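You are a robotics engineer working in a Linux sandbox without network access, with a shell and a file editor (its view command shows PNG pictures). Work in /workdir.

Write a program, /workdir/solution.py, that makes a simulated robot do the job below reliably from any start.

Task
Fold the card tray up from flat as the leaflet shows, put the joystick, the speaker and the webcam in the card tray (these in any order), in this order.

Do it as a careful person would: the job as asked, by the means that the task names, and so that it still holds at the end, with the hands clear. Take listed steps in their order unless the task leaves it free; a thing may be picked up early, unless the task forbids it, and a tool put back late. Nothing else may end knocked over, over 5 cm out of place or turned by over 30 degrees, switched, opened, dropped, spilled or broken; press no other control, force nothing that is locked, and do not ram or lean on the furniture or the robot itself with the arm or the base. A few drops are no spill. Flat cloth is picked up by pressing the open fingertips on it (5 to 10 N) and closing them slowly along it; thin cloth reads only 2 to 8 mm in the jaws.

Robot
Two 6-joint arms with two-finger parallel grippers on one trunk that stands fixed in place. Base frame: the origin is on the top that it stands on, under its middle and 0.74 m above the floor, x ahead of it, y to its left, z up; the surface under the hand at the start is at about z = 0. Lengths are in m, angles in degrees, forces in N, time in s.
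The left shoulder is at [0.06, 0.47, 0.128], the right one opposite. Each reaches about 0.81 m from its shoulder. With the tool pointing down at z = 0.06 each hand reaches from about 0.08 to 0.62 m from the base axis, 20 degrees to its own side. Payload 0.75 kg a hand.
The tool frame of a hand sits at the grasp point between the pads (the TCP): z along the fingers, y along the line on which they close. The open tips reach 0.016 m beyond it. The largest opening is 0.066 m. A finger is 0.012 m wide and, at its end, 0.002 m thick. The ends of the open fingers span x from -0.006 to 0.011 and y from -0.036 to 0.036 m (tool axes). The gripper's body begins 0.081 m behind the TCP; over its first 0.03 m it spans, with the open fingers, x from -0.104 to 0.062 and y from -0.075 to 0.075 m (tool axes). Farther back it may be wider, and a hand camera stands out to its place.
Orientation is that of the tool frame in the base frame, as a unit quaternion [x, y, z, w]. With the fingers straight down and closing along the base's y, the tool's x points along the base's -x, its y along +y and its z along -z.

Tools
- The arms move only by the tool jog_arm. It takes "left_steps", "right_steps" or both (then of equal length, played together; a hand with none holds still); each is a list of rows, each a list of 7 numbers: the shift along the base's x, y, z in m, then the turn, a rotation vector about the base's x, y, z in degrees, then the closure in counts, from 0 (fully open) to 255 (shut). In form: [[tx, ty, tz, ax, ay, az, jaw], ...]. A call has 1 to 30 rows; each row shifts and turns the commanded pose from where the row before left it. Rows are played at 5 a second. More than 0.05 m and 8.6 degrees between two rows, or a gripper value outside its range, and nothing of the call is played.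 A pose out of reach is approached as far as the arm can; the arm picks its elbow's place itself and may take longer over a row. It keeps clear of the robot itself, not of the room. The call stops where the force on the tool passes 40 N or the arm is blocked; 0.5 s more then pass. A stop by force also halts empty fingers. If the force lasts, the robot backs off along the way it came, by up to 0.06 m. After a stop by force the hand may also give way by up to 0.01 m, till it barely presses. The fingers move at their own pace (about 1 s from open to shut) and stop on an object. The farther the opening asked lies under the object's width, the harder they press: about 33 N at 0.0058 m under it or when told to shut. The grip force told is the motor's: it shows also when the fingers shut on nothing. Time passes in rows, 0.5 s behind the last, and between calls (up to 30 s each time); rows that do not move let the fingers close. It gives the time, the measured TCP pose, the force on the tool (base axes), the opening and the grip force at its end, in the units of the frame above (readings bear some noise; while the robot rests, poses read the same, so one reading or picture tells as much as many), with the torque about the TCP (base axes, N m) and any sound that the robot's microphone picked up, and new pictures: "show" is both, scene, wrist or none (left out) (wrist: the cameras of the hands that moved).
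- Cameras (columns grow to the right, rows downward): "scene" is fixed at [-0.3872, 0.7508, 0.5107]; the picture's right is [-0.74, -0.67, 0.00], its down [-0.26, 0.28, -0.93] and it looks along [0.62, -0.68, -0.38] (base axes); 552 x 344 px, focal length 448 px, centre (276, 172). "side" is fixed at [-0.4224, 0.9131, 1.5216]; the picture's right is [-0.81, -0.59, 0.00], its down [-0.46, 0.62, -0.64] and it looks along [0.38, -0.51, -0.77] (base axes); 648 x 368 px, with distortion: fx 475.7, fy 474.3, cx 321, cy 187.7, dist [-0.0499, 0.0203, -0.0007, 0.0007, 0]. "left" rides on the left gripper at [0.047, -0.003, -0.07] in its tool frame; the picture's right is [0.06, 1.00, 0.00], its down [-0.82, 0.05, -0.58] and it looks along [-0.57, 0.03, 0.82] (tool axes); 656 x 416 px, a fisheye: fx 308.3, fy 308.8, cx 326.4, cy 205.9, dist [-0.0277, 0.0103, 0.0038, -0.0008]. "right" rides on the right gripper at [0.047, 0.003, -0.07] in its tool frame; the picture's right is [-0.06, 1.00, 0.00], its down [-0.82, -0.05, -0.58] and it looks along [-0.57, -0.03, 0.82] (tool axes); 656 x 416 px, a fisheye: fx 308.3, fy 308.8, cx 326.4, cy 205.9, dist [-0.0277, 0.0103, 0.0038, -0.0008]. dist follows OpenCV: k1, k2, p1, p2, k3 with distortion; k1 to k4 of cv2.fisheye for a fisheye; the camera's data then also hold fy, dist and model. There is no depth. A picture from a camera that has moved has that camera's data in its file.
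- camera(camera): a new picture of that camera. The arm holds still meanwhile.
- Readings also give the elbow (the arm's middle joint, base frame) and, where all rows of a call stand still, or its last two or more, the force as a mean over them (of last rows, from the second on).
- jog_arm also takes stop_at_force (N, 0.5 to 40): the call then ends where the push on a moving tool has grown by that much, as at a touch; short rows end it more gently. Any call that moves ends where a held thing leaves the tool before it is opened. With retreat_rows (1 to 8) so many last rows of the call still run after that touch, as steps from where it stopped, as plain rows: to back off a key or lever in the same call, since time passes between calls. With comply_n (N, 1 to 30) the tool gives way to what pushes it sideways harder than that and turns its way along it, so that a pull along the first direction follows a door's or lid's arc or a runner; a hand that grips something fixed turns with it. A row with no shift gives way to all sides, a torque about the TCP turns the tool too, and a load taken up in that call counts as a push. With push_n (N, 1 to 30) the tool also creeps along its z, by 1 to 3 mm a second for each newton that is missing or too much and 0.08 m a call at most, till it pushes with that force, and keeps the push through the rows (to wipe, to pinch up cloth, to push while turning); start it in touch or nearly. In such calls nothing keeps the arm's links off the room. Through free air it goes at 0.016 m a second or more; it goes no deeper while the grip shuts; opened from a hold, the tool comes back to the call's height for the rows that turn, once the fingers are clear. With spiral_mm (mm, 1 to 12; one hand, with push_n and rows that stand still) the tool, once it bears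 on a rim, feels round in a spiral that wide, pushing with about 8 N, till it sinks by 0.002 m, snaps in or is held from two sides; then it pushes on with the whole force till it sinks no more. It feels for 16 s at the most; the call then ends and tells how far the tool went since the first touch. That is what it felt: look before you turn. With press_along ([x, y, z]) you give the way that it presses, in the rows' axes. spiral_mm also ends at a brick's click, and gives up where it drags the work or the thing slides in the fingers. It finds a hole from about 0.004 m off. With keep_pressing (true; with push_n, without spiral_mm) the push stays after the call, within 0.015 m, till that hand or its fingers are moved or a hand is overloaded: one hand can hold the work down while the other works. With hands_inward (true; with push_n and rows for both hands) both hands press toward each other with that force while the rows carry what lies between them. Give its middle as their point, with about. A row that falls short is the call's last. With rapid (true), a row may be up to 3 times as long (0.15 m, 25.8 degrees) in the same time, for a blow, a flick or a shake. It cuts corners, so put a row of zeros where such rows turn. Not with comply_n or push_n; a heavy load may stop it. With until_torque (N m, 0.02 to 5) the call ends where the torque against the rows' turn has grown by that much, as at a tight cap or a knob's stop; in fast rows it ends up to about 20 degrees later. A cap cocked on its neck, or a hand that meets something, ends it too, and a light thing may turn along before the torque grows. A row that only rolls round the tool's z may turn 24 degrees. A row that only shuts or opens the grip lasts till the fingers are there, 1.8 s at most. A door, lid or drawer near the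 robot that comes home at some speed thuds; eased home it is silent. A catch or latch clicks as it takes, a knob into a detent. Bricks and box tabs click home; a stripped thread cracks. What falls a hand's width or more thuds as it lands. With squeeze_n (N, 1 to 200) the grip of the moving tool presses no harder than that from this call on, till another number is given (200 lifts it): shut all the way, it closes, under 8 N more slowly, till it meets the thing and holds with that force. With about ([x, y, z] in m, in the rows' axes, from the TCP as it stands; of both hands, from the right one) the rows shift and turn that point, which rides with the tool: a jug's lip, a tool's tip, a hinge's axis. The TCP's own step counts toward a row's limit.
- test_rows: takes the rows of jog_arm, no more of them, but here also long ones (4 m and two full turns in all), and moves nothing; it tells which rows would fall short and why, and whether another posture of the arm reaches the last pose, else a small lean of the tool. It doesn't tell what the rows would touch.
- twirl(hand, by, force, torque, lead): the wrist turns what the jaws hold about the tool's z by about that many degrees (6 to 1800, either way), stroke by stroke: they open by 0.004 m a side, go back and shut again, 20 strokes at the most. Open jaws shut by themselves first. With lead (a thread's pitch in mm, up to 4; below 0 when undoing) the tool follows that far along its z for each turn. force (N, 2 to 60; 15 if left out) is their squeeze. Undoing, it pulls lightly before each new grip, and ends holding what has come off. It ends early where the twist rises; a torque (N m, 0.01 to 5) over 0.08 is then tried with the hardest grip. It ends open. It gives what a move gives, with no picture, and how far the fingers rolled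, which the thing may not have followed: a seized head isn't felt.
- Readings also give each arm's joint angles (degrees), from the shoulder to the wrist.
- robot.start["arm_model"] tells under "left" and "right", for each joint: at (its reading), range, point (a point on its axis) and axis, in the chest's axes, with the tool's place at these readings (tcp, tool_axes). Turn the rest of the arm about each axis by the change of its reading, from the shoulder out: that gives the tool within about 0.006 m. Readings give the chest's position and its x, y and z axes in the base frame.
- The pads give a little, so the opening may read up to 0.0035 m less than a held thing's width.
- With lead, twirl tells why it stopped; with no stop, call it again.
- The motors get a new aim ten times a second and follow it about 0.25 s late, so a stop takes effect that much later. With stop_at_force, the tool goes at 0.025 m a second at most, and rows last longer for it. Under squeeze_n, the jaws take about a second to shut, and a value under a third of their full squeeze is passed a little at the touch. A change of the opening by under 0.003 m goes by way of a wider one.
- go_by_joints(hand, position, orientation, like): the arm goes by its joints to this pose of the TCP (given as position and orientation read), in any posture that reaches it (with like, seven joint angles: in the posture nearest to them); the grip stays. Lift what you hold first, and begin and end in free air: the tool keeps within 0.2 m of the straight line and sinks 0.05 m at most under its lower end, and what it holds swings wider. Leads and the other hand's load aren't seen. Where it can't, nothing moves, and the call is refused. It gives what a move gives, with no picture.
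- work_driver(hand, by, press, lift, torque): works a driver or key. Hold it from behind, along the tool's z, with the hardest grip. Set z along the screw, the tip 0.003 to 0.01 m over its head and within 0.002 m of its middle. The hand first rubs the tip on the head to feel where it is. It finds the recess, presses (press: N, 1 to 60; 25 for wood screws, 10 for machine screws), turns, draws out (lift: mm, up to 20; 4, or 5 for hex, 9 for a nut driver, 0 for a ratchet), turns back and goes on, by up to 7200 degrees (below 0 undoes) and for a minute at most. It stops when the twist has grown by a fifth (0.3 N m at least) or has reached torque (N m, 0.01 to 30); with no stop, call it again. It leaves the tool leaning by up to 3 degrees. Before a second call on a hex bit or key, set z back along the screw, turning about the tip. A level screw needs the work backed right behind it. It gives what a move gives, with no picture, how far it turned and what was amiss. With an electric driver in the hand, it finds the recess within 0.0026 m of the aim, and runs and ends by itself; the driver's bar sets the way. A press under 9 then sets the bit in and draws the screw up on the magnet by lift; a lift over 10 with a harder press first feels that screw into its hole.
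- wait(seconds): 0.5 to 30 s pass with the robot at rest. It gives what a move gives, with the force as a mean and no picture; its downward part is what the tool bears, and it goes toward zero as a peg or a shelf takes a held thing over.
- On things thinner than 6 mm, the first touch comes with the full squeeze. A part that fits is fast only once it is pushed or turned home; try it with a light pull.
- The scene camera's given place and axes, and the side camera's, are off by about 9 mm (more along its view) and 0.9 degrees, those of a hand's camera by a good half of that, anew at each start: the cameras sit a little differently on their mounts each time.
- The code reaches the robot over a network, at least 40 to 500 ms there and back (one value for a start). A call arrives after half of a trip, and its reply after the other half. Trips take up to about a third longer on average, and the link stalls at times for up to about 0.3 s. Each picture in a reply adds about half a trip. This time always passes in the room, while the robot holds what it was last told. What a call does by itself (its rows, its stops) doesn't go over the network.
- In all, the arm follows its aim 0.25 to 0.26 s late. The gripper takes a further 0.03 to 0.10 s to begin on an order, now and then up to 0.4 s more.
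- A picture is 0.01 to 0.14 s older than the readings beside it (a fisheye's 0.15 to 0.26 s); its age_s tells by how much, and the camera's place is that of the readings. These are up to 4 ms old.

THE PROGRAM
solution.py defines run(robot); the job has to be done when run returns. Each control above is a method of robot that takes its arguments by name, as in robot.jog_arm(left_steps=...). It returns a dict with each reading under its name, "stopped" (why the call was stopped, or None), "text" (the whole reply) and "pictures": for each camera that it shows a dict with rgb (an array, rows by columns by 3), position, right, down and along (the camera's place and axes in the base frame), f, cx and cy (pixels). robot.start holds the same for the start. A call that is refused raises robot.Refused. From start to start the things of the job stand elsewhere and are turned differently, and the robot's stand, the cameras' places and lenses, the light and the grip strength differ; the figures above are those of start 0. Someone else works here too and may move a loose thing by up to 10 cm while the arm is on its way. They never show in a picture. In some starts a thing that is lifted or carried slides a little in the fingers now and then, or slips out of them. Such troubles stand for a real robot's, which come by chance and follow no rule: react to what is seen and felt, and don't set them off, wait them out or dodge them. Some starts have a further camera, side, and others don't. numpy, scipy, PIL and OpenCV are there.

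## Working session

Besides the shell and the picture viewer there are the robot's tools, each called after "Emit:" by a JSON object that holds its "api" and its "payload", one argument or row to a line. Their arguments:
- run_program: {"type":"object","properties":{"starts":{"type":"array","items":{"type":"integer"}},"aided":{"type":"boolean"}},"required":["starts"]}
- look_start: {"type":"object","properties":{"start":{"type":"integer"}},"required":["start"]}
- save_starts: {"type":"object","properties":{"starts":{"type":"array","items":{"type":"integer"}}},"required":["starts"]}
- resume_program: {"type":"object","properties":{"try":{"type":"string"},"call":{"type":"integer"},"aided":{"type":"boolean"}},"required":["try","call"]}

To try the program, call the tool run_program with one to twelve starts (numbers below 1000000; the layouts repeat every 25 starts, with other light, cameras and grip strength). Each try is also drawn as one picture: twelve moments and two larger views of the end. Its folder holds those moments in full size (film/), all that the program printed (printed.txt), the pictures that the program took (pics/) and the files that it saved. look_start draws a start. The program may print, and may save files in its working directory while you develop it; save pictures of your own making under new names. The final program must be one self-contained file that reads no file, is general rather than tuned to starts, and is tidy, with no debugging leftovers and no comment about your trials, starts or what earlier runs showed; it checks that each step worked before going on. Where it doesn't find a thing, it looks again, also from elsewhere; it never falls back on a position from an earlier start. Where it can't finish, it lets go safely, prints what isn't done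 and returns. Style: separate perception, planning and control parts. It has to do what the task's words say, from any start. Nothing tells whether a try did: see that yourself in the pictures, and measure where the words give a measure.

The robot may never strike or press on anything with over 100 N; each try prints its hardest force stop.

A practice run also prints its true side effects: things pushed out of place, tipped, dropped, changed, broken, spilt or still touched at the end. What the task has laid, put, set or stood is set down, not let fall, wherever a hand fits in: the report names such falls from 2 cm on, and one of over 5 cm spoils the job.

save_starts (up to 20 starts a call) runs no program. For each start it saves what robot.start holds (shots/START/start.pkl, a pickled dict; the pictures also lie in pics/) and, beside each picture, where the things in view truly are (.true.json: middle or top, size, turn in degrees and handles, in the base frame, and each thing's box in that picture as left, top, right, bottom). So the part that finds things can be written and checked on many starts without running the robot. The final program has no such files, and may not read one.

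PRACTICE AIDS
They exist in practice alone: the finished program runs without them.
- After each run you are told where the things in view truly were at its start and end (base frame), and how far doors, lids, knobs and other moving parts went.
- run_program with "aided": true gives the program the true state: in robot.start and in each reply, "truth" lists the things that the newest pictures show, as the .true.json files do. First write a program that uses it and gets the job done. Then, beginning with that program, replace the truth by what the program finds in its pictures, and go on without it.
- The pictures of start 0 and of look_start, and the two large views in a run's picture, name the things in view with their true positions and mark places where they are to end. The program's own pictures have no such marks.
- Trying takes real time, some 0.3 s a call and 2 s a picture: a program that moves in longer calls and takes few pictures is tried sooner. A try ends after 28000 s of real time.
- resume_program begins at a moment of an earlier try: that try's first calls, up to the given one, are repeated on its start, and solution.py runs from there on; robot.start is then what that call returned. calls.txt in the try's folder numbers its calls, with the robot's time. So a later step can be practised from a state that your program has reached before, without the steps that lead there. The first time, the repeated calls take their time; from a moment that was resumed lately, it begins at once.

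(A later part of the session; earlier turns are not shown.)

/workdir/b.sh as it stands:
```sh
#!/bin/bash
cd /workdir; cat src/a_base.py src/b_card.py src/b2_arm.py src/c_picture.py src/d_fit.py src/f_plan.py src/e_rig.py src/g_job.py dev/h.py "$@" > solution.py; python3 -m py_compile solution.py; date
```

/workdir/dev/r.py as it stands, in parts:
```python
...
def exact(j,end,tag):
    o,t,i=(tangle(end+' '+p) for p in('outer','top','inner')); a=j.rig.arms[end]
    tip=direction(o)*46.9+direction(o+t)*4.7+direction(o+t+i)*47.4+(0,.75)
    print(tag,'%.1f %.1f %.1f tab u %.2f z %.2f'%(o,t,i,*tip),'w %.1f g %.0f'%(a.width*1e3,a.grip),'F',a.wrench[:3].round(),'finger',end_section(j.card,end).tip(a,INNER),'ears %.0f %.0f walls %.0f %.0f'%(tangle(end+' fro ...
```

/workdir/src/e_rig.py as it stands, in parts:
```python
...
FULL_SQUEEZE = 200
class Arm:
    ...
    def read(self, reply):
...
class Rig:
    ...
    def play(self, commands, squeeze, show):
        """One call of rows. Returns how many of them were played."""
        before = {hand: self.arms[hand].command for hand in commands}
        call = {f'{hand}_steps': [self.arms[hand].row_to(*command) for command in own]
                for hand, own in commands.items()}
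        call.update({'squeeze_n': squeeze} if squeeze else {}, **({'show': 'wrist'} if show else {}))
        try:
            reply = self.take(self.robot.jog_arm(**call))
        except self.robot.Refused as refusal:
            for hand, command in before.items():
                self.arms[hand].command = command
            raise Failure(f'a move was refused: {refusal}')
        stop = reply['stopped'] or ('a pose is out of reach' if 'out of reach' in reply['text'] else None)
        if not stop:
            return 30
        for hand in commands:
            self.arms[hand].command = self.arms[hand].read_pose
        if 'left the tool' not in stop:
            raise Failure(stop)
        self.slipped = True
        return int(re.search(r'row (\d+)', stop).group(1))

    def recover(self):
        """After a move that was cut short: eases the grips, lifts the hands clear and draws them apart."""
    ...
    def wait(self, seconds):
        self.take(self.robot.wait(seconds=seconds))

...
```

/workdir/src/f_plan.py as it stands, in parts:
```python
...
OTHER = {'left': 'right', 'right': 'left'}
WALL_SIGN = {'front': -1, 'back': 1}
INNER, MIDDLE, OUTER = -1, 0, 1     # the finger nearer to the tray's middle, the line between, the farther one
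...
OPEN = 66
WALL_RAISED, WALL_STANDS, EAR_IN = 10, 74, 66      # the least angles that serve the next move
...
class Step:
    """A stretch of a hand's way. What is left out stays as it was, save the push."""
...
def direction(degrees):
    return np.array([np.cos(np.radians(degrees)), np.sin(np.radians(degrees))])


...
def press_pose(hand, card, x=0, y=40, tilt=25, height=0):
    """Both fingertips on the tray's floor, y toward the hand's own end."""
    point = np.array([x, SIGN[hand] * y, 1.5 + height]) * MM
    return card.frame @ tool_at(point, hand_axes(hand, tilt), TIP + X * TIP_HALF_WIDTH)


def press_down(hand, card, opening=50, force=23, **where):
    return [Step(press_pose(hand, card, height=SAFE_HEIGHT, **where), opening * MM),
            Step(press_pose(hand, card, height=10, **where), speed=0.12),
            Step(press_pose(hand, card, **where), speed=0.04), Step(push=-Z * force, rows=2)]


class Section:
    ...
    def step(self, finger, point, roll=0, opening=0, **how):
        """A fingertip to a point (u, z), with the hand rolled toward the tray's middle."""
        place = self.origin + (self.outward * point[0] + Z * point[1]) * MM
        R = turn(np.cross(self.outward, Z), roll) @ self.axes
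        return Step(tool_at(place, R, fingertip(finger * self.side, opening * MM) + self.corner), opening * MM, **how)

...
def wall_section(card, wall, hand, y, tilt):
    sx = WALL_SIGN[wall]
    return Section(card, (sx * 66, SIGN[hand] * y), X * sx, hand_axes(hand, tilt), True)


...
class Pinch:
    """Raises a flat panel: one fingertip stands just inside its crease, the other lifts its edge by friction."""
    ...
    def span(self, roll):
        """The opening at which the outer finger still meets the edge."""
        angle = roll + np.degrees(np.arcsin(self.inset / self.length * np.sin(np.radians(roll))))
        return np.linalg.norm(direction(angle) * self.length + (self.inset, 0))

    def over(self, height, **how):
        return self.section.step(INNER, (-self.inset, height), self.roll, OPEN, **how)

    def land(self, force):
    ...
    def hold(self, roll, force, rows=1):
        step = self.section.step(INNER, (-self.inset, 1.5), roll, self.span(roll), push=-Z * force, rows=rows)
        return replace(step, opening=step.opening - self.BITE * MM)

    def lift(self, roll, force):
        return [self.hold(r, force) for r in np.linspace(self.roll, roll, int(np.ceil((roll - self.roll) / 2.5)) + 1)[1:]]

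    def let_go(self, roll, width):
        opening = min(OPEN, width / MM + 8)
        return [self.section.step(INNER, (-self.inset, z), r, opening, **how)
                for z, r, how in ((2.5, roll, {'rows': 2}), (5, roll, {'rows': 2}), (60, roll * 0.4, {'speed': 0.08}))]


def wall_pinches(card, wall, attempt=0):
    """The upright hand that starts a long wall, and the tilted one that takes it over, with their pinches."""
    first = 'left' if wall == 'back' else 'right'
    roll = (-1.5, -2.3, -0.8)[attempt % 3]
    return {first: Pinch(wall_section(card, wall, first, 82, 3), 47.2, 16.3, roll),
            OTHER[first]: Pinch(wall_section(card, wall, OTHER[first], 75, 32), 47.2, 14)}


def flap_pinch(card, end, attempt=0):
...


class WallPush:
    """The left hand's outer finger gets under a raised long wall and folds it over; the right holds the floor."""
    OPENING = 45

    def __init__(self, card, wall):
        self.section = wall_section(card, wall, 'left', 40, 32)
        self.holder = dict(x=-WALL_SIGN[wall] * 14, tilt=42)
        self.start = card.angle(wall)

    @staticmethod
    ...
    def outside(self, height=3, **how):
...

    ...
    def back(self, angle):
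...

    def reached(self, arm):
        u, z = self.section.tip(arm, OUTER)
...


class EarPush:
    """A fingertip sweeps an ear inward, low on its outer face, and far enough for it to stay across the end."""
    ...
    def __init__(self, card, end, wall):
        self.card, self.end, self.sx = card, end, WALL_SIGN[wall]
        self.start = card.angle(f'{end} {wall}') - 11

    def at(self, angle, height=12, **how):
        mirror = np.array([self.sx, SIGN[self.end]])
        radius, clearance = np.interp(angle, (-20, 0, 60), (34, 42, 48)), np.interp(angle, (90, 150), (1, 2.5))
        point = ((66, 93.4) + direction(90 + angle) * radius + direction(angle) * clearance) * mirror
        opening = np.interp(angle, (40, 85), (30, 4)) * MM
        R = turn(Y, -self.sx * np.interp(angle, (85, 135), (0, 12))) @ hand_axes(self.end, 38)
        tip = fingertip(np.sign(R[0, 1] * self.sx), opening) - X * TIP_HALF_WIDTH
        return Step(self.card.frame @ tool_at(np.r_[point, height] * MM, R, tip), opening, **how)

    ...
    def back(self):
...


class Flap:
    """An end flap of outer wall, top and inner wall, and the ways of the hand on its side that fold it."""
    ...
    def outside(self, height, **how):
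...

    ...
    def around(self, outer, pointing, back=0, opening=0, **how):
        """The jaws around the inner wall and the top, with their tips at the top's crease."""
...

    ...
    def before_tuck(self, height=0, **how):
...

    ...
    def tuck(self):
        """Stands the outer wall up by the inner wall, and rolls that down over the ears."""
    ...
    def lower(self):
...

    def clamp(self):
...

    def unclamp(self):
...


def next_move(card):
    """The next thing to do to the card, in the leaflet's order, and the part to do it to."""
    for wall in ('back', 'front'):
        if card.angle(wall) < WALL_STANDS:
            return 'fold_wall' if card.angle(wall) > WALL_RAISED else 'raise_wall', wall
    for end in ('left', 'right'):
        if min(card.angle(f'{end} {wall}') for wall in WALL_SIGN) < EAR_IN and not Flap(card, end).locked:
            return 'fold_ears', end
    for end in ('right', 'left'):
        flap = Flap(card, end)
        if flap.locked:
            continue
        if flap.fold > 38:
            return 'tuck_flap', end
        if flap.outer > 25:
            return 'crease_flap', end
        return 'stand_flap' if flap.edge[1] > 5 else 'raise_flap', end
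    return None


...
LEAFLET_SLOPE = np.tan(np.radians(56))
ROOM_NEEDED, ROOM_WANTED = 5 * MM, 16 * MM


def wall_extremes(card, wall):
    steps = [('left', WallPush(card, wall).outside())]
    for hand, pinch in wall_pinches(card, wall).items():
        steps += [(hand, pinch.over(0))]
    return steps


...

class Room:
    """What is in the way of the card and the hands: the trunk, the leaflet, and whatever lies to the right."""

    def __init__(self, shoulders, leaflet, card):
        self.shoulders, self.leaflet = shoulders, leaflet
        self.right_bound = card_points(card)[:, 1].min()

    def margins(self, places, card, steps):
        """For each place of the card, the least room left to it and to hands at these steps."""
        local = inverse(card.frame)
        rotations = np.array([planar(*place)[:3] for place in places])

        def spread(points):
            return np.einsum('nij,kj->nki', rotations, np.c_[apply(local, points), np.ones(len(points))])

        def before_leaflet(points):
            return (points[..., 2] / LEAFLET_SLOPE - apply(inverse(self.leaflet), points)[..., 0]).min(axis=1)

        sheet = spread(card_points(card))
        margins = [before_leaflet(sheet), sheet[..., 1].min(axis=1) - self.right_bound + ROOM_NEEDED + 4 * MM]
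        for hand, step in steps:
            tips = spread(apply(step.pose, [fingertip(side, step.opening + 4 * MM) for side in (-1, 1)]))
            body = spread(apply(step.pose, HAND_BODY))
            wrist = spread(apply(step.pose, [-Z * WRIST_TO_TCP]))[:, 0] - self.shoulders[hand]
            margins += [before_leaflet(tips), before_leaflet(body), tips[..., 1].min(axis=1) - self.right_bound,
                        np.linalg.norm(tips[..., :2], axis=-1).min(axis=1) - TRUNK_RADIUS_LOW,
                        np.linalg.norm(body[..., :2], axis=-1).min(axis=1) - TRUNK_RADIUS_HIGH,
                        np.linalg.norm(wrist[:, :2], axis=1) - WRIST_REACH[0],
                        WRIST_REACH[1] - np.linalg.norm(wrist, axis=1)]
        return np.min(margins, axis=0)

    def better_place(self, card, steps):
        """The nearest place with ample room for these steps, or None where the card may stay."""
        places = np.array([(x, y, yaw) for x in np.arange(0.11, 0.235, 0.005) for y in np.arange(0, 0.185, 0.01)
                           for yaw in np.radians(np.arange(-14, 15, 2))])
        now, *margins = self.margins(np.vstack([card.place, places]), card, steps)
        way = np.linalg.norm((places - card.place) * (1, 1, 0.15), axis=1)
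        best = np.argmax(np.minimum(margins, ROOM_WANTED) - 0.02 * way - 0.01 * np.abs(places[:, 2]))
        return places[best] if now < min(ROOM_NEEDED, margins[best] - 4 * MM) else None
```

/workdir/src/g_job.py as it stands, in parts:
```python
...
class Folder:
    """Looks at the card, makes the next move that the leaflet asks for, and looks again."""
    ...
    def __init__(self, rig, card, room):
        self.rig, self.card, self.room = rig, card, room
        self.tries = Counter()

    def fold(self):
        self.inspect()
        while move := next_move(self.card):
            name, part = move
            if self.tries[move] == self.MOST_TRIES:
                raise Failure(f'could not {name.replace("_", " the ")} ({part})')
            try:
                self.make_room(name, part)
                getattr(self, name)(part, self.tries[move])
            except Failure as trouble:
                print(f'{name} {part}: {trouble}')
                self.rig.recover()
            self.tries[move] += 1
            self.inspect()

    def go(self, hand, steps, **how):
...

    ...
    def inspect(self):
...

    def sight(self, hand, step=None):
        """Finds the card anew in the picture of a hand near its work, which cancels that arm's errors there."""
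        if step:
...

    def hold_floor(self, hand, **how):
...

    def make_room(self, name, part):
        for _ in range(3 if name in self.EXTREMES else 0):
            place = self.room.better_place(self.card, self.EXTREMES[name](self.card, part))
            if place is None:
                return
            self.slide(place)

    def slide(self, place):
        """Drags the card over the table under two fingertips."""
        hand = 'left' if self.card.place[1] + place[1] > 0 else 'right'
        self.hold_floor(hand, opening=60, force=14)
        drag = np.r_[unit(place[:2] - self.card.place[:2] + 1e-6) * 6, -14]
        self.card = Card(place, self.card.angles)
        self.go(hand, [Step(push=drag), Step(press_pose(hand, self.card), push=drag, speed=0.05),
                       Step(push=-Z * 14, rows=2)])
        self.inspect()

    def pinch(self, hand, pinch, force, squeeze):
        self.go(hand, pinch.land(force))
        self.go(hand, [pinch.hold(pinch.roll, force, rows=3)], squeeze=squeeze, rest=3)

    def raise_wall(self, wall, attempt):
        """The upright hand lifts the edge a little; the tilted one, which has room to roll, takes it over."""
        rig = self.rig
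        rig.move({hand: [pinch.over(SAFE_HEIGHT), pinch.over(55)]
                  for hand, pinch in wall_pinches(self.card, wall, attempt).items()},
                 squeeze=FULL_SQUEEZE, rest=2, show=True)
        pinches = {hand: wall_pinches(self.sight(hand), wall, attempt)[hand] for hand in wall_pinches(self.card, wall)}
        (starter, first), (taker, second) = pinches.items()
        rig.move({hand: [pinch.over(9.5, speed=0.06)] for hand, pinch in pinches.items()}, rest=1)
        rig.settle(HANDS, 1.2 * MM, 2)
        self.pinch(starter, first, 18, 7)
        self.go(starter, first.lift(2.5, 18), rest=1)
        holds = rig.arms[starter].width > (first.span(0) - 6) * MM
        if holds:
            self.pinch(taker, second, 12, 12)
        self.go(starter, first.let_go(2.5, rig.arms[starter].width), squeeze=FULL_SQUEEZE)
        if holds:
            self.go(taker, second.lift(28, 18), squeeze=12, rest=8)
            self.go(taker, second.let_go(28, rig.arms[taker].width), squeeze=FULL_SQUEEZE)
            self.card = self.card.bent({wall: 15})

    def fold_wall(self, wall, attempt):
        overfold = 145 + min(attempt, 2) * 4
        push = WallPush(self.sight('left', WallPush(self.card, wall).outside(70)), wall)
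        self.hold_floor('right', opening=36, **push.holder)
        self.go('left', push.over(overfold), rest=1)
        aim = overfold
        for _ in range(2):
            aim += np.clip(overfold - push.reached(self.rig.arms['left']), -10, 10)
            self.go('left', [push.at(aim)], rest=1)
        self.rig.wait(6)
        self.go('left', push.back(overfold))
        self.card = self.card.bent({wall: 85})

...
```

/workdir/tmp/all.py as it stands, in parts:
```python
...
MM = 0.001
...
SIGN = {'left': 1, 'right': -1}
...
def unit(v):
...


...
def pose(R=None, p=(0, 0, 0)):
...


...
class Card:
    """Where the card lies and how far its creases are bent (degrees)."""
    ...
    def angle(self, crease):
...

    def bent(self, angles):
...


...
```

```bash
cd /workdir && python3 - <<'E'
s=open('src/f_plan.py').read()
s=s.replace('''    def over(self, height, **how):
        return self.section.step(INNER, (-self.inset, height), self.roll, OPEN, **how)
''','''    def holds(self, width):
        return width / MM > self.span(self.roll) - self.BITE + 2.5

    def slid_to(self, width):
        """The same pinch, with the inner finger as near to the crease as the grip's width tells."""
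        return Pinch(self.section, self.length, min(self.inset, width / MM + 1.5 - self.length), self.roll)

    def over(self, height, **how):
        return self.section.step(INNER, (-self.inset, height), self.roll, OPEN, **how)
''')
s=s.replace("Pinch(wall_section(card, wall, OTHER[first], 75, 32), 47.2, 14)}","Pinch(wall_section(card, wall, OTHER[first], 75, 32), 47.2, 14, 2)}")
s=s.replace('''    """The left hand's outer finger gets under a raised long wall and folds it over; the right holds the floor."""''','''    """One hand's outer finger gets under a raised long wall and folds it over; the other holds the floor."""''')
s=s.replace('''        self.section = wall_section(card, wall, 'left', 40, 32)
        self.holder = dict(x=-WALL_SIGN[wall] * 14, tilt=42)''','''        self.hand = 'right' if wall == 'back' else 'left'
        self.section = wall_section(card, wall, self.hand, 40, 32)
        self.holder = dict(opening=36, x=-WALL_SIGN[wall] * 14, tilt=42)''')
s=s.replace('''        self.start = card.angle(f'{end} {wall}') - 11

    def at(self, angle, height=12, **how):''','''        self.start = card.angle(f'{end} {wall}') - 11
        self.wall_lean = direction(card.angle(wall))[0]

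    def at(self, angle, height=None, **how):
        height = height or 21 + 48 * self.wall_lean * direction(np.clip(angle, 0, 90))[1]''')
s=s.replace("        mirror = np.array([self.sx, SIGN[self.end]])\n","        mirror = np.array([self.sx, SIGN[self.end]])\n")
s=s.replace('''        point = ((66, 93.4) + direction''','''        point = ((66 + 21 * self.wall_lean, 93.4) + direction''')
s=s.replace("if card.angle(wall) < WALL_STANDS:","if card.angle(wall) < WALL_STANDS - 10 * (card.angle(f'left {wall}') > EAR_IN):")
a=s.index('def wall_extremes'); b=s.index('class Room')
s=s[:a]+'''def holder_extremes(card, hand, **how):
    return [(hand, Step(press_down(hand, card, **how)[2].pose, 0.05))]


def wall_extremes(card, wall):
    push = WallPush(card, wall)
    steps = [(push.hand, push.outside()), (push.hand, push.at(150))] + holder_extremes(card, OTHER[push.hand], **push.holder)
    if card.angle(wall) < WALL_RAISED:
        steps += [(hand, pinch.over(0)) for hand, pinch in wall_pinches(card, wall).items()]
    return steps


def ear_extremes(card, end):
    pushes = [EarPush(card, end, wall) for wall in WALL_SIGN]
    return ([(end, push.at(angle)) for push in pushes for angle in (push.start, 20, 60, push.OVERFOLD)]
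            + holder_extremes(card, OTHER[end]))


def flap_extremes(card, end):
    flap = Flap(card, end)
    return ([(end, step) for step in (flap_pinch(card, end).hold(28, 0), flap.outside(2), flap.around(35, 115), *flap.lower())]
            + holder_extremes(card, OTHER[end]))


'''+s[b:]
s=s.replace("ROOM_NEEDED, ROOM_WANTED = 5 * MM, 16 * MM","ROOM_NEEDED, ROOM_TO_SPARE = 5 * MM, 11 * MM")
s=s.replace("def better_place(self, card, steps):","def better_place(self, card, steps, needed=ROOM_NEEDED):")
s=s.replace("np.minimum(margins, ROOM_WANTED)","np.minimum(margins, needed + ROOM_TO_SPARE)").replace("now < min(ROOM_NEEDED, margins[best] - 4 * MM)","now < min(needed, margins[best] - 4 * MM)")
s=s.replace("sheet[..., 1].min(axis=1) - self.right_bound + ROOM_NEEDED + 4 * MM]","4 * (sheet[..., 1].min(axis=1) - self.right_bound + 6 * MM)]")
open('src/f_plan.py','w').write(s)
s=open('src/g_job.py').read()
s=s.replace('''            place = self.room.better_place(self.card, self.EXTREMES[name](self.card, part))''','''            needed = ROOM_NEEDED + 6 * MM * self.troubles[name, part]
            place = self.room.better_place(self.card, self.EXTREMES[name](self.card, part), needed)''')
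s=s.replace("        self.tries = Counter()\n","        self.tries, self.troubles = Counter(), Counter()\n")
s=s.replace("                self.rig.recover()\n","                self.troubles[move] += 1\n                self.rig.recover()\n")
a=s.index("        self.hold_floor(hand, opening=60"); b=s.index("    def pinch(")
s=s[:a]+'''        self.hold_floor(hand, opening=60, force=14)
        drag = np.r_[unit(place[:2] - self.card.place[:2] + 1e-6) * 6, -14]
        goal = press_pose(hand, Card(place))
        self.go(hand, [Step(push=drag), Step(pose(press_pose(hand, self.card)[:3, :3], goal[:3, 3]), push=drag, speed=0.05),
                       Step(push=-Z * 24, rows=3), Step(goal, push=-Z * 24, speed=0.02), Step(push=-Z * 24, rows=2)])
        self.card = Card(place, self.card.angles)
        self.inspect()

'''+s[b:]
s=s.replace('''        holds = rig.arms[starter].width > (first.span(0) - 6) * MM
        if holds:
            self.pinch(taker, second, 12, 12)''','''        holds = first.holds(rig.arms[starter].width)
        if holds:
            self.pinch(taker, second, 18, 12)
            second = second.slid_to(rig.arms[taker].width)
            self.go(taker, [second.hold(second.roll, 18)], rest=2)''').replace("second.lift(28, 18)","second.lift(30, 18)").replace("second.let_go(28,","second.let_go(30,")
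a=s.index("        push = WallPush(self.sight("); b=s.index("        self.card = self.card.bent({wall: 85})")
s=s[:a]+'''        push = WallPush(self.card, wall)
        push = WallPush(self.sight(push.hand, push.outside(70)), wall)
        self.hold_floor(OTHER[push.hand], **push.holder)
        self.go(push.hand, push.over(overfold), rest=1)
        aim = overfold
        for _ in range(2):
            aim += np.clip(overfold - push.reached(self.rig.arms[push.hand]), -10, 10)
            self.go(push.hand, [push.at(aim)], rest=1)
        self.rig.wait(6)
        self.go(push.hand, push.back(overfold))
'''+s[b:]
s=s.replace("overfold = 145 +","overfold = 147 +")
open('src/g_job.py','w').write(s)
s=open('src/e_rig.py').read()
s=s.replace('''        stop = reply['stopped'] or ('a pose is out of reach' if 'out of reach' in reply['text'] else None)''','''        stop = reply['stopped'] or next((line for line in reply['text'].splitlines() if 'out of reach' in line), None)''')
open('src/e_rig.py','w').write(s)
E
python3 tmp/stage.py
cat > dev/y3.py <<'E'
def tuck_flap(s,end,attempt):
    rig=s.rig
    flap = Flap(s.sight(end, Flap(s.card, end).before_tuck(40)), end); S=flap.section
    s.hold_floor(OTHER[end], tilt=24)
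    s.go(end, flap.tuck()); exact(s,end,'tuck')
    s.go(end, flap.lower()); exact(s,end,'lower')
    s.go(end, flap.clamp(), squeeze=20, rest=4); exact(s,end,'clamp')
    s.go(end, [Step()], squeeze=FULL_SQUEEZE, rest=4); exact(s,end,'clamp200')
    for z,roll in((6,0),(5,4),(5,8)):
        s.go(end,[S.step(INNER,(-12,z),roll,22,rows=4)],rest=2); exact(s,end,'open')
        s.go(end,[replace(S.step(INNER,(-5.5,z),roll,6+roll*.75,rows=4),opening=0.0)],rest=4); exact(s,end,'clamp %d %d'%(z,roll))
    s.go(end, flap.unclamp(), rest=3); exact(s,end,'unclamp')
    s.inspect(); rig.wait(10); s.inspect(); exact(s,end,'end'); s.MOST_TRIES=0
Folder.tuck_flap=tuck_flap
E
./b.sh dev/y1.py dev/r.py dev/y3.py dev/y2.py
```

```text
 0 |               m 24 |  210  140   0 m 17 |  210  100   0 m 19 |  195  100   0 m 16 |               m 43 |               m 33
 1 |               m  7 |  205   20   2 m 16 |               m 17 |  190   20   0 m 20 |  190   50   0 m 19 |               m 50
 4 |               m 24 |  185  160   0 m 16 |  200  100   0 m 14 |               m 28 |  200  130   0 m 18 |               m 28
 5 |               m 22 |  220  120   0 m 16 |               m 11 |  200  120   0 m 19 |               m 27 |               m 31
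 6 |               m 24 |  185  160   0 m 16 |  205  120  -6 m 17 |  145  160  14 m 14 |  145  140   0 m 19 |  185  120   0 m 16
 7 |  150  110   0 m 16 |  205  120  10 m 16 |  175  100   0 m  2 |  180  110   0 m 17 |  160  140   0 m 17 |  180  100   0 m 17
 8 |               m 15 |  220  120   0 m 16 |  205  100   0 m 17 |               m 27 |  205  130   0 m 16 |               m 33
 9 |               m 24 |  210  140   0 m 17 |  220  120  -2 m 16 |  195  120   0 m 18 |  160  140   0 m 17 |  190  130   0 m 18
11 |  135  110   0 m 17 |  185  160  -2 m 16 |  190  110  -8 m 18 |  165  110   0 m  2 |  160  140   0 m 17 |  190  130   0 m 18
12 |               m  7 |  225   60   0 m 18 |               m 17 |  210   60   0 m 18 |  210   90   0 m 21 |               m 45
13 |  140   90   0 m 19 |  185  160   2 m 15 |  185   90   4 m 13 |  180   90   0 m 19 |  180  120   0 m 22 |               m 12
14 |               m  8 |  185  160   0 m 16 |  185   90  -2 m 17 |               m  5 |  185  120   0 m 21 |               m 16
15 |               m 20 |  215    0   0 m 19 |               m  9 |               m 16 |               m 33 |               m 33
16 |               m 23 |  200  150   0 m 17 |  215  110   0 m 13 |               m  6 |  160  140   0 m 17 |  190  130   0 m 18
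17 |               m 24 |  185  160   0 m 16 |  185  100   0 m  4 |  185  110   0 m 22 |  160  140   0 m 17 |  190  130   0 m 18
18 |               m 24 |  185  160   0 m 16 |  195  100   4 m  7 |  185  100   0 m 20 |  185  130   0 m 21 |               m 13
19 |               m 24 |  205  110  10 m 16 |  170   80   0 m 16 |               m 18 |  170  100   0 m 16 |               m 11
20 |  175   80   0 m 18 |  200  150   0 m 17 |  190   80   0 m 16 |               m 36 |  190  110   0 m 22 |               m 25
22 |  135   70   0 m 16 |  175  160   0 m 13 |  160   70   0 m 17 |               m 15 |  160  100   0 m 22 |  170   90   0 m 16
24 |               m 18 |  170  160   2 m 10 |  160   80   2 m 13 |               m 15 |  160  110   0 m 22 |  170   90   0 m 16
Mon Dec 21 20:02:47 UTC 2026
```

Emit:
{"api": "run_program", "payload": {
  "starts": [12,0,7,22],
  "aided": true
}}

```text
start 12: the program ran to its end; ended at 442 s after 139 calls; force stops 1, the hardest at 40 N; side effects: none; picture: runs/036_start12/film.png
truly, at the start (base frame, m): card tray middle [0.182, 0.06, 0.001], turned -87.0 degrees; joystick middle [0.115, -0.256, 0.02], turned -65.0 degrees; card tray inside top [0.186, 0.06, 0.002], turned -87.0 degrees; speaker middle [0.173, -0.229, 0.014], turned -65.0 degrees; webcam middle [0.234, -0.2, 0.018], turned -65.0 degrees; purple plug middle [0.536, 0.501, 0.007], turned 90.0 degrees; purple plug middle [0.536, 0.559, 0.007], turned 90.0 degrees; purple lead middle [0.648, 0.53, 0.003]; kit parts tray middle [0.169, -0.231, 0.006], turned -65.0 degrees; white plug middle [0.536, 0.733, 0.007], turned 90.0 degrees; folding leaflet middle [0.422, 0.121, 0.133], turned -92.0 degrees; yellow lead middle [0.648, 0.646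, 0.003]; wiring chart middle [0.286, 0.82, 0.133], turned 90.0 degrees; card tray left back ear middle [0.263, 0.187, 0.001], turned to 0.0 degrees (shut 90.0, open 0.0); card tray left inner wall middle [0.172, 0.23, 0.001], turned to 0.0 degrees (shut 90.0, open 0.0); white plug middle [0.536, 0.791, 0.007], turned 90.0 degrees
truly, at the end (base frame, m): card tray middle [0.196, 0.146, 0.001], turned -88.0 degrees; joystick middle [0.116, -0.257, 0.02], turned -66.0 degrees; card tray inside top [0.2, 0.146, 0.002], turned -88.0 degrees; speaker middle [0.174, -0.231, 0.014], turned -66.0 degrees; webcam middle [0.236, -0.203, 0.018], turned -65.0 degrees; card tray right wall top middle [0.199, 0.052, 0.048], turned to 80.1 degrees (shut 90.0, open 0.0); card tray right outer wall middle [0.199, 0.05, 0.025], turned to 89.5 degrees (shut 90.0, open 0.0); card tray right inner wall middle [0.199, 0.055, 0.026], turned to 98.9 degrees (shut 90.0, open 0.0); card tray left back ear middle [0.231, 0.245, 0.026], turned to 81.9 degrees (shut 90.0, open 0.0); card tray left front ear middle [0.154, 0.242, 0.024], turned to 82.6 degrees (shut 90.0, open 0.0); card tray right back ear middle [0.238, 0.054, 0.026], turned to 89.5 degrees (shut 90.0, open 0.0); card tray right front ear middle [0.162, 0.051, 0.024], turned to 89.6 degrees (shut 90.0, open 0.0); card tray left inner wall middle [0.189, 0.317, 0.001], turned to -0.0 degrees (shut 90.0, open 0.0); card tray left wall top middle [0.19, 0.291, 0.001], turned to -0.0 degrees (shut 90.0, open 0.0); card tray left outer wall middle [0.191, 0.265, 0.001], turned to 0.0 degrees (shut 90.0, open 0.0); card tray front wall middle [0.129, 0.143, 0.025], turned to 88.0 degrees (shut 90.0, open 0.0)
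truly, parts that move: card tray left back ear turns from 90 (shut) to 0 (open) degrees: 0 at the start, -9.9 to 142 on the way, 81.9 at the end; card tray left inner wall turns from 90 (shut) to 0 (open) degrees: 0 at the start, 0 to 0 on the way, -0 at the end; card tray left wall top turns from 90 (shut) to 0 (open) degrees: 0 at the start, 0 to 0 on the way, -0 at the end; card tray left outer wall turns from 90 (shut) to 0 (open) degrees: 0 at the start, 0 to 0.3 on the way, 0 at the end; card tray left front ear turns from 90 (shut) to 0 (open) degrees: 0 at the start, -27.7 to 142.8 on the way, 82.6 at the end; card tray right inner wall turns from 90 (shut) to 0 (open) degrees: 0 at the start, 0 to 105.2 on the way, 98.9 at the end; card tray right wall top turns from 90 (shut) to 0 (open) degrees: 0 at the start, 0 to 100.8 on the way, 80.1 at the end; card tray right outer wall turns from 90 (shut) to 0 (open) degrees: 0 at the start, -0.1 to 90.5 on the way, 89.5 at the end

start 0: the program did not end by itself; ended at 23087 s after 7463 calls; force stops 14, the hardest at 45 N; side effects: kit tray is still touched; kit tray right back ear is still touched; picture: runs/036_start0/film.png
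truly, at the start (base frame, m): card tray middle [0.133, 0.041, 0.001], turned -94.0 degrees; joystick middle [0.126, -0.238, 0.02], turned -110.0 degrees; card tray inside top [0.137, 0.041, 0.002], turned -94.0 degrees; speaker middle [0.186, -0.26, 0.014], turned -110.0 degrees; webcam middle [0.25, -0.283, 0.018], turned -110.0 degrees; purple plug middle [0.536, 0.501, 0.007], turned 90.0 degrees; purple plug middle [0.536, 0.559, 0.007], turned 90.0 degrees; yellow plug middle [0.538, 0.617, 0.007], turned 90.0 degrees; kit parts tray middle [0.182, -0.258, 0.006], turned -110.0 degrees; yellow plug middle [0.538, 0.675, 0.007], turned 90.0 degrees; purple lead middle [0.648, 0.53, 0.003]; white plug middle [0.536, 0.733, 0.007], turned 90.0 degrees; yellow lead middle [0.648, 0.646, 0.003]; wiring chart middle [0.286, 0.82, 0.133], turned 90.0 degrees; white plug middle [0.536, 0.791, 0.007], turned 90.0 degrees; folding leaflet middle [0.412, 0.075, 0.133], turned -95.0 degrees
truly, at the end (base frame, m): card tray middle [0.219, 0.055, 0.001], turned -90.0 degrees; joystick middle [0.126, -0.238, 0.02], turned -110.0 degrees; card tray inside top [0.223, 0.055, 0.002], turned -90.0 degrees; speaker middle [0.186, -0.26, 0.014], turned -110.0 degrees; webcam middle [0.25, -0.283, 0.018], turned -110.0 degrees; card tray right outer wall middle [0.219, -0.064, 0.006], turned to 12.3 degrees (shut 90.0, open 0.0); card tray right front ear middle [0.179, -0.047, 0.025], turned to 72.8 degrees (shut 90.0, open 0.0); card tray right back ear middle [0.26, -0.038, 0.028], turned to 92.6 degrees (shut 90.0, open 0.0); card tray right inner wall middle [0.219, -0.079, 0.035], turned to 66.7 degrees (shut 90.0, open 0.0); card tray right wall top middle [0.219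, -0.089, 0.013], turned to 40.7 degrees (shut 90.0, open 0.0); card tray back wall middle [0.289, 0.054, 0.024], turned to 80.4 degrees (shut 90.0, open 0.0); card tray left back ear middle [0.262, 0.155, 0.027], turned to 75.9 degrees (shut 90.0, open 0.0); card tray left front ear middle [0.181, 0.154, 0.025], turned to 78.7 degrees (shut 90.0, open 0.0); card tray front wall middle [0.152, 0.055, 0.025], turned to 86.8 degrees (shut 90.0, open 0.0); card tray left outer wall middle [0.22, 0.174, 0.001], turned to 0.0 degrees (shut 90.0, open 0.0); card tray left wall top middle [0.22, 0.2, 0.001], turned to 0.0 degrees (shut 90.0, open 0.0)
truly, parts that move: card tray left inner wall turns from 90 (shut) to 0 (open) degrees: 0 at the start, -0.1 to 0 on the way, -0 at the end; card tray left wall top turns from 90 (shut) to 0 (open) degrees: 0 at the start, -0.1 to 0 on the way, 0 at the end; card tray left outer wall turns from 90 (shut) to 0 (open) degrees: 0 at the start, 0 to 1 on the way, 0 at the end; card tray left back ear turns from 90 (shut) to 0 (open) degrees: 0 at the start, -20.3 to 141.3 on the way, 75.9 at the end; card tray left front ear turns from 90 (shut) to 0 (open) degrees: 0 at the start, -28.7 to 145.9 on the way, 78.7 at the end; card tray right inner wall turns from 90 (shut) to 0 (open) degrees: 0 at the start, -0.2 to 122.8 on the way, 66.7 at the end; card tray right wall top turns from 90 (shut) to 0 (open) degrees: 0 at the start, -0.2 to 97.3 on the way, 40.7 at the end; card tray right back ear turns from 90 (shut) to 0 (open) degrees: 0 at the start, -20.3 to 144.5 on the way, 92.6 at the end

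start 7: the program ran to its end; ended at 526 s after 179 calls; force stops 1, the hardest at 46 N; side effects: none; picture: runs/036_start7/film.png
truly, at the start (base frame, m): card tray middle [0.152, 0.112, 0.001], turned -99.0 degrees; joystick middle [0.112, -0.312, 0.02], turned -34.0 degrees; card tray inside top [0.156, 0.112, 0.002], turned -99.0 degrees; speaker middle [0.147, -0.259, 0.014], turned -34.0 degrees; webcam middle [0.185, -0.202, 0.018], turned -34.0 degrees; folding leaflet middle [0.402, 0.08, 0.133], turned -80.0 degrees; card tray right back ear middle [0.221, -0.022, 0.001], turned to 0.0 degrees (shut 90.0, open 0.0); card tray back wall middle [0.241, 0.099, 0.001], turned to 0.0 degrees (shut 90.0, open 0.0); card tray right outer wall middle [0.134, -0.006, 0.001], turned to 0.0 degrees (shut 90.0, open 0.0); card tray right wall top middle [0.13, -0.031, 0.001], turned to 0.0 degrees (shut 90.0, open 0.0); card tray right inner wall middle [0.127, -0.056, 0.001], turned to 0.0 degrees (shut 90.0, open 0.0); card tray left back ear middle [0.257, 0.22, 0.001], turned to 0.0 degrees (shut 90.0, open 0.0); card tray right front ear middle [0.047, 0.004, 0.001], turned to 0.0 degrees (shut 90.0, open 0.0); card tray left outer wall middle [0.17, 0.23, 0.001], turned to 0.0 degrees (shut 90.0, open 0.0); card tray front wall middle [0.064, 0.126, 0.001], turned to 0.0 degrees (shut 90.0, open 0.0); card tray left wall top middle [0.174, 0.256, 0.001], turned to 0.0 degrees (shut 90.0, open 0.0)
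truly, at the end (base frame, m): card tray middle [0.154, 0.146, 0.001], turned -91.0 degrees; joystick middle [0.112, -0.312, 0.02], turned -34.0 degrees; card tray inside top [0.158, 0.146, 0.002], turned -91.0 degrees; speaker middle [0.147, -0.259, 0.014], turned -34.0 degrees; webcam middle [0.185, -0.202, 0.018], turned -34.0 degrees; card tray right wall top middle [0.153, 0.053, 0.049], turned to 75.4 degrees (shut 90.0, open 0.0); card tray right outer wall middle [0.153, 0.05, 0.025], turned to 89.5 degrees (shut 90.0, open 0.0); card tray right inner wall middle [0.153, 0.055, 0.026], turned to 103.5 degrees (shut 90.0, open 0.0); card tray left front ear middle [0.117, 0.245, 0.025], turned to 81.1 degrees (shut 90.0, open 0.0); card tray left back ear middle [0.195, 0.244, 0.025], turned to 80.4 degrees (shut 90.0, open 0.0); card tray right back ear middle [0.191, 0.052, 0.025], turned to 89.5 degrees (shut 90.0, open 0.0); card tray right front ear middle [0.114, 0.053, 0.025], turned to 89.6 degrees (shut 90.0, open 0.0); card tray left inner wall middle [0.156, 0.317, 0.001], turned to -0.0 degrees (shut 90.0, open 0.0); card tray left wall top middle [0.156, 0.292, 0.001], turned to -0.0 degrees (shut 90.0, open 0.0); card tray left outer wall middle [0.156, 0.266, 0.001], turned to 0.2 degrees (shut 90.0, open 0.0); card tray back wall middle [0.222, 0.145, 0.025], turned to 85.4 degrees (shut 90.0, open 0.0)
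truly, parts that move: card tray right back ear turns from 90 (shut) to 0 (open) degrees: 0 at the start, -12.3 to 137.8 on the way, 89.5 at the end; card tray back wall turns from 90 (shut) to 0 (open) degrees: 0 at the start, 0 to 143.5 on the way, 85.4 at the end; card tray right outer wall turns from 90 (shut) to 0 (open) degrees: 0 at the start, -0.2 to 90.5 on the way, 89.5 at the end; card tray right wall top turns from 90 (shut) to 0 (open) degrees: 0 at the start, -0.2 to 99.8 on the way, 75.4 at the end; card tray right inner wall turns from 90 (shut) to 0 (open) degrees: 0 at the start, -0.5 to 106.4 on the way, 103.5 at the end; card tray left back ear turns from 90 (shut) to 0 (open) degrees: 0 at the start, -12.3 to 140.1 on the way, 80.4 at the end; card tray right front ear turns from 90 (shut) to 0 (open) degrees: 0 at the start, -27.3 to 142.4 on the way, 89.6 at the end; card tray left outer wall turns from 90 (shut) to 0 (open) degrees: 0 at the start, 0 to 0.9 on the way, 0.2 at the end

start 22: the program ran to its end; ended at 553 s after 173 calls; force stops 2, the hardest at 42 N; side effects: none; picture: runs/036_start22/film.png
truly, at the start (base frame, m): card tray middle [0.149, 0.066, 0.001], turned -90.0 degrees; joystick middle [0.215, -0.236, 0.02], turned -115.0 degrees; card tray inside top [0.153, 0.066, 0.002], turned -90.0 degrees; speaker middle [0.273, -0.263, 0.014], turned -115.0 degrees; webcam middle [0.335, -0.291, 0.018], turned -115.0 degrees; purple plug middle [0.536, 0.501, 0.007], turned 90.0 degrees; purple plug middle [0.536, 0.559, 0.007], turned 90.0 degrees; purple lead middle [0.648, 0.53, 0.003]; kit parts tray middle [0.27, -0.261, 0.006], turned -115.0 degrees; folding leaflet middle [0.367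, 0.124, 0.133], turned -88.0 degrees; yellow lead middle [0.648, 0.646, 0.003]; card tray left back ear middle [0.237, 0.188, 0.001], turned to 0.0 degrees (shut 90.0, open 0.0); wiring chart middle [0.286, 0.82, 0.133], turned 90.0 degrees; card tray left inner wall middle [0.149, 0.237, 0.001], turned to 0.0 degrees (shut 90.0, open 0.0); card tray right back ear middle [0.236, -0.057, 0.001], turned to 0.0 degrees (shut 90.0, open 0.0); card tray right inner wall middle [0.148, -0.105, 0.001], turned to 0.0 degrees (shut 90.0, open 0.0)
truly, at the end (base frame, m): card tray middle [0.155, 0.153, 0.001], turned -91.0 degrees; joystick middle [0.215, -0.236, 0.02], turned -115.0 degrees; card tray inside top [0.159, 0.153, 0.002], turned -91.0 degrees; speaker middle [0.273, -0.263, 0.014], turned -115.0 degrees; webcam middle [0.335, -0.291, 0.018], turned -115.0 degrees; card tray right wall top middle [0.154, 0.059, 0.049], turned to 77.9 degrees (shut 90.0, open 0.0); card tray right outer wall middle [0.154, 0.057, 0.025], turned to 89.5 degrees (shut 90.0, open 0.0); card tray right inner wall middle [0.154, 0.062, 0.026], turned to 101.1 degrees (shut 90.0, open 0.0); card tray left back ear middle [0.196, 0.249, 0.025], turned to 82.6 degrees (shut 90.0, open 0.0); card tray left front ear middle [0.118, 0.25, 0.025], turned to 83.2 degrees (shut 90.0, open 0.0); card tray right front ear middle [0.115, 0.06, 0.025], turned to 89.5 degrees (shut 90.0, open 0.0); card tray right back ear middle [0.192, 0.059, 0.025], turned to 89.5 degrees (shut 90.0, open 0.0); card tray left inner wall middle [0.159, 0.324, 0.001], turned to -0.0 degrees (shut 90.0, open 0.0); card tray left wall top middle [0.158, 0.298, 0.001], turned to -0.0 degrees (shut 90.0, open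 0.0); card tray left outer wall middle [0.158, 0.272, 0.001], turned to 0.1 degrees (shut 90.0, open 0.0); card tray front wall middle [0.088, 0.154, 0.025], turned to 85.8 degrees (shut 90.0, open 0.0)
truly, parts that move: card tray left back ear turns from 90 (shut) to 0 (open) degrees: 0 at the start, -13.3 to 142.9 on the way, 82.6 at the end; card tray left inner wall turns from 90 (shut) to 0 (open) degrees: 0 at the start, 0 to 0 on the way, -0 at the end; card tray right back ear turns from 90 (shut) to 0 (open) degrees: 0 at the start, -13.3 to 140.3 on the way, 89.5 at the end; card tray right inner wall turns from 90 (shut) to 0 (open) degrees: 0 at the start, -0.2 to 105.2 on the way, 101.1 at the end; card tray left wall top turns from 90 (shut) to 0 (open) degrees: 0 at the start, 0 to 0 on the way, -0 at the end; card tray left outer wall turns from 90 (shut) to 0 (open) degrees: 0 at the start, 0 to 0.3 on the way, 0.1 at the end; card tray left front ear turns from 90 (shut) to 0 (open) degrees: 0 at the start, -24.8 to 143.3 on the way, 83.2 at the end; card tray right wall top turns from 90 (shut) to 0 (open) degrees: 0 at the start, -0.2 to 99.4 on the way, 77.9 at the end
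```

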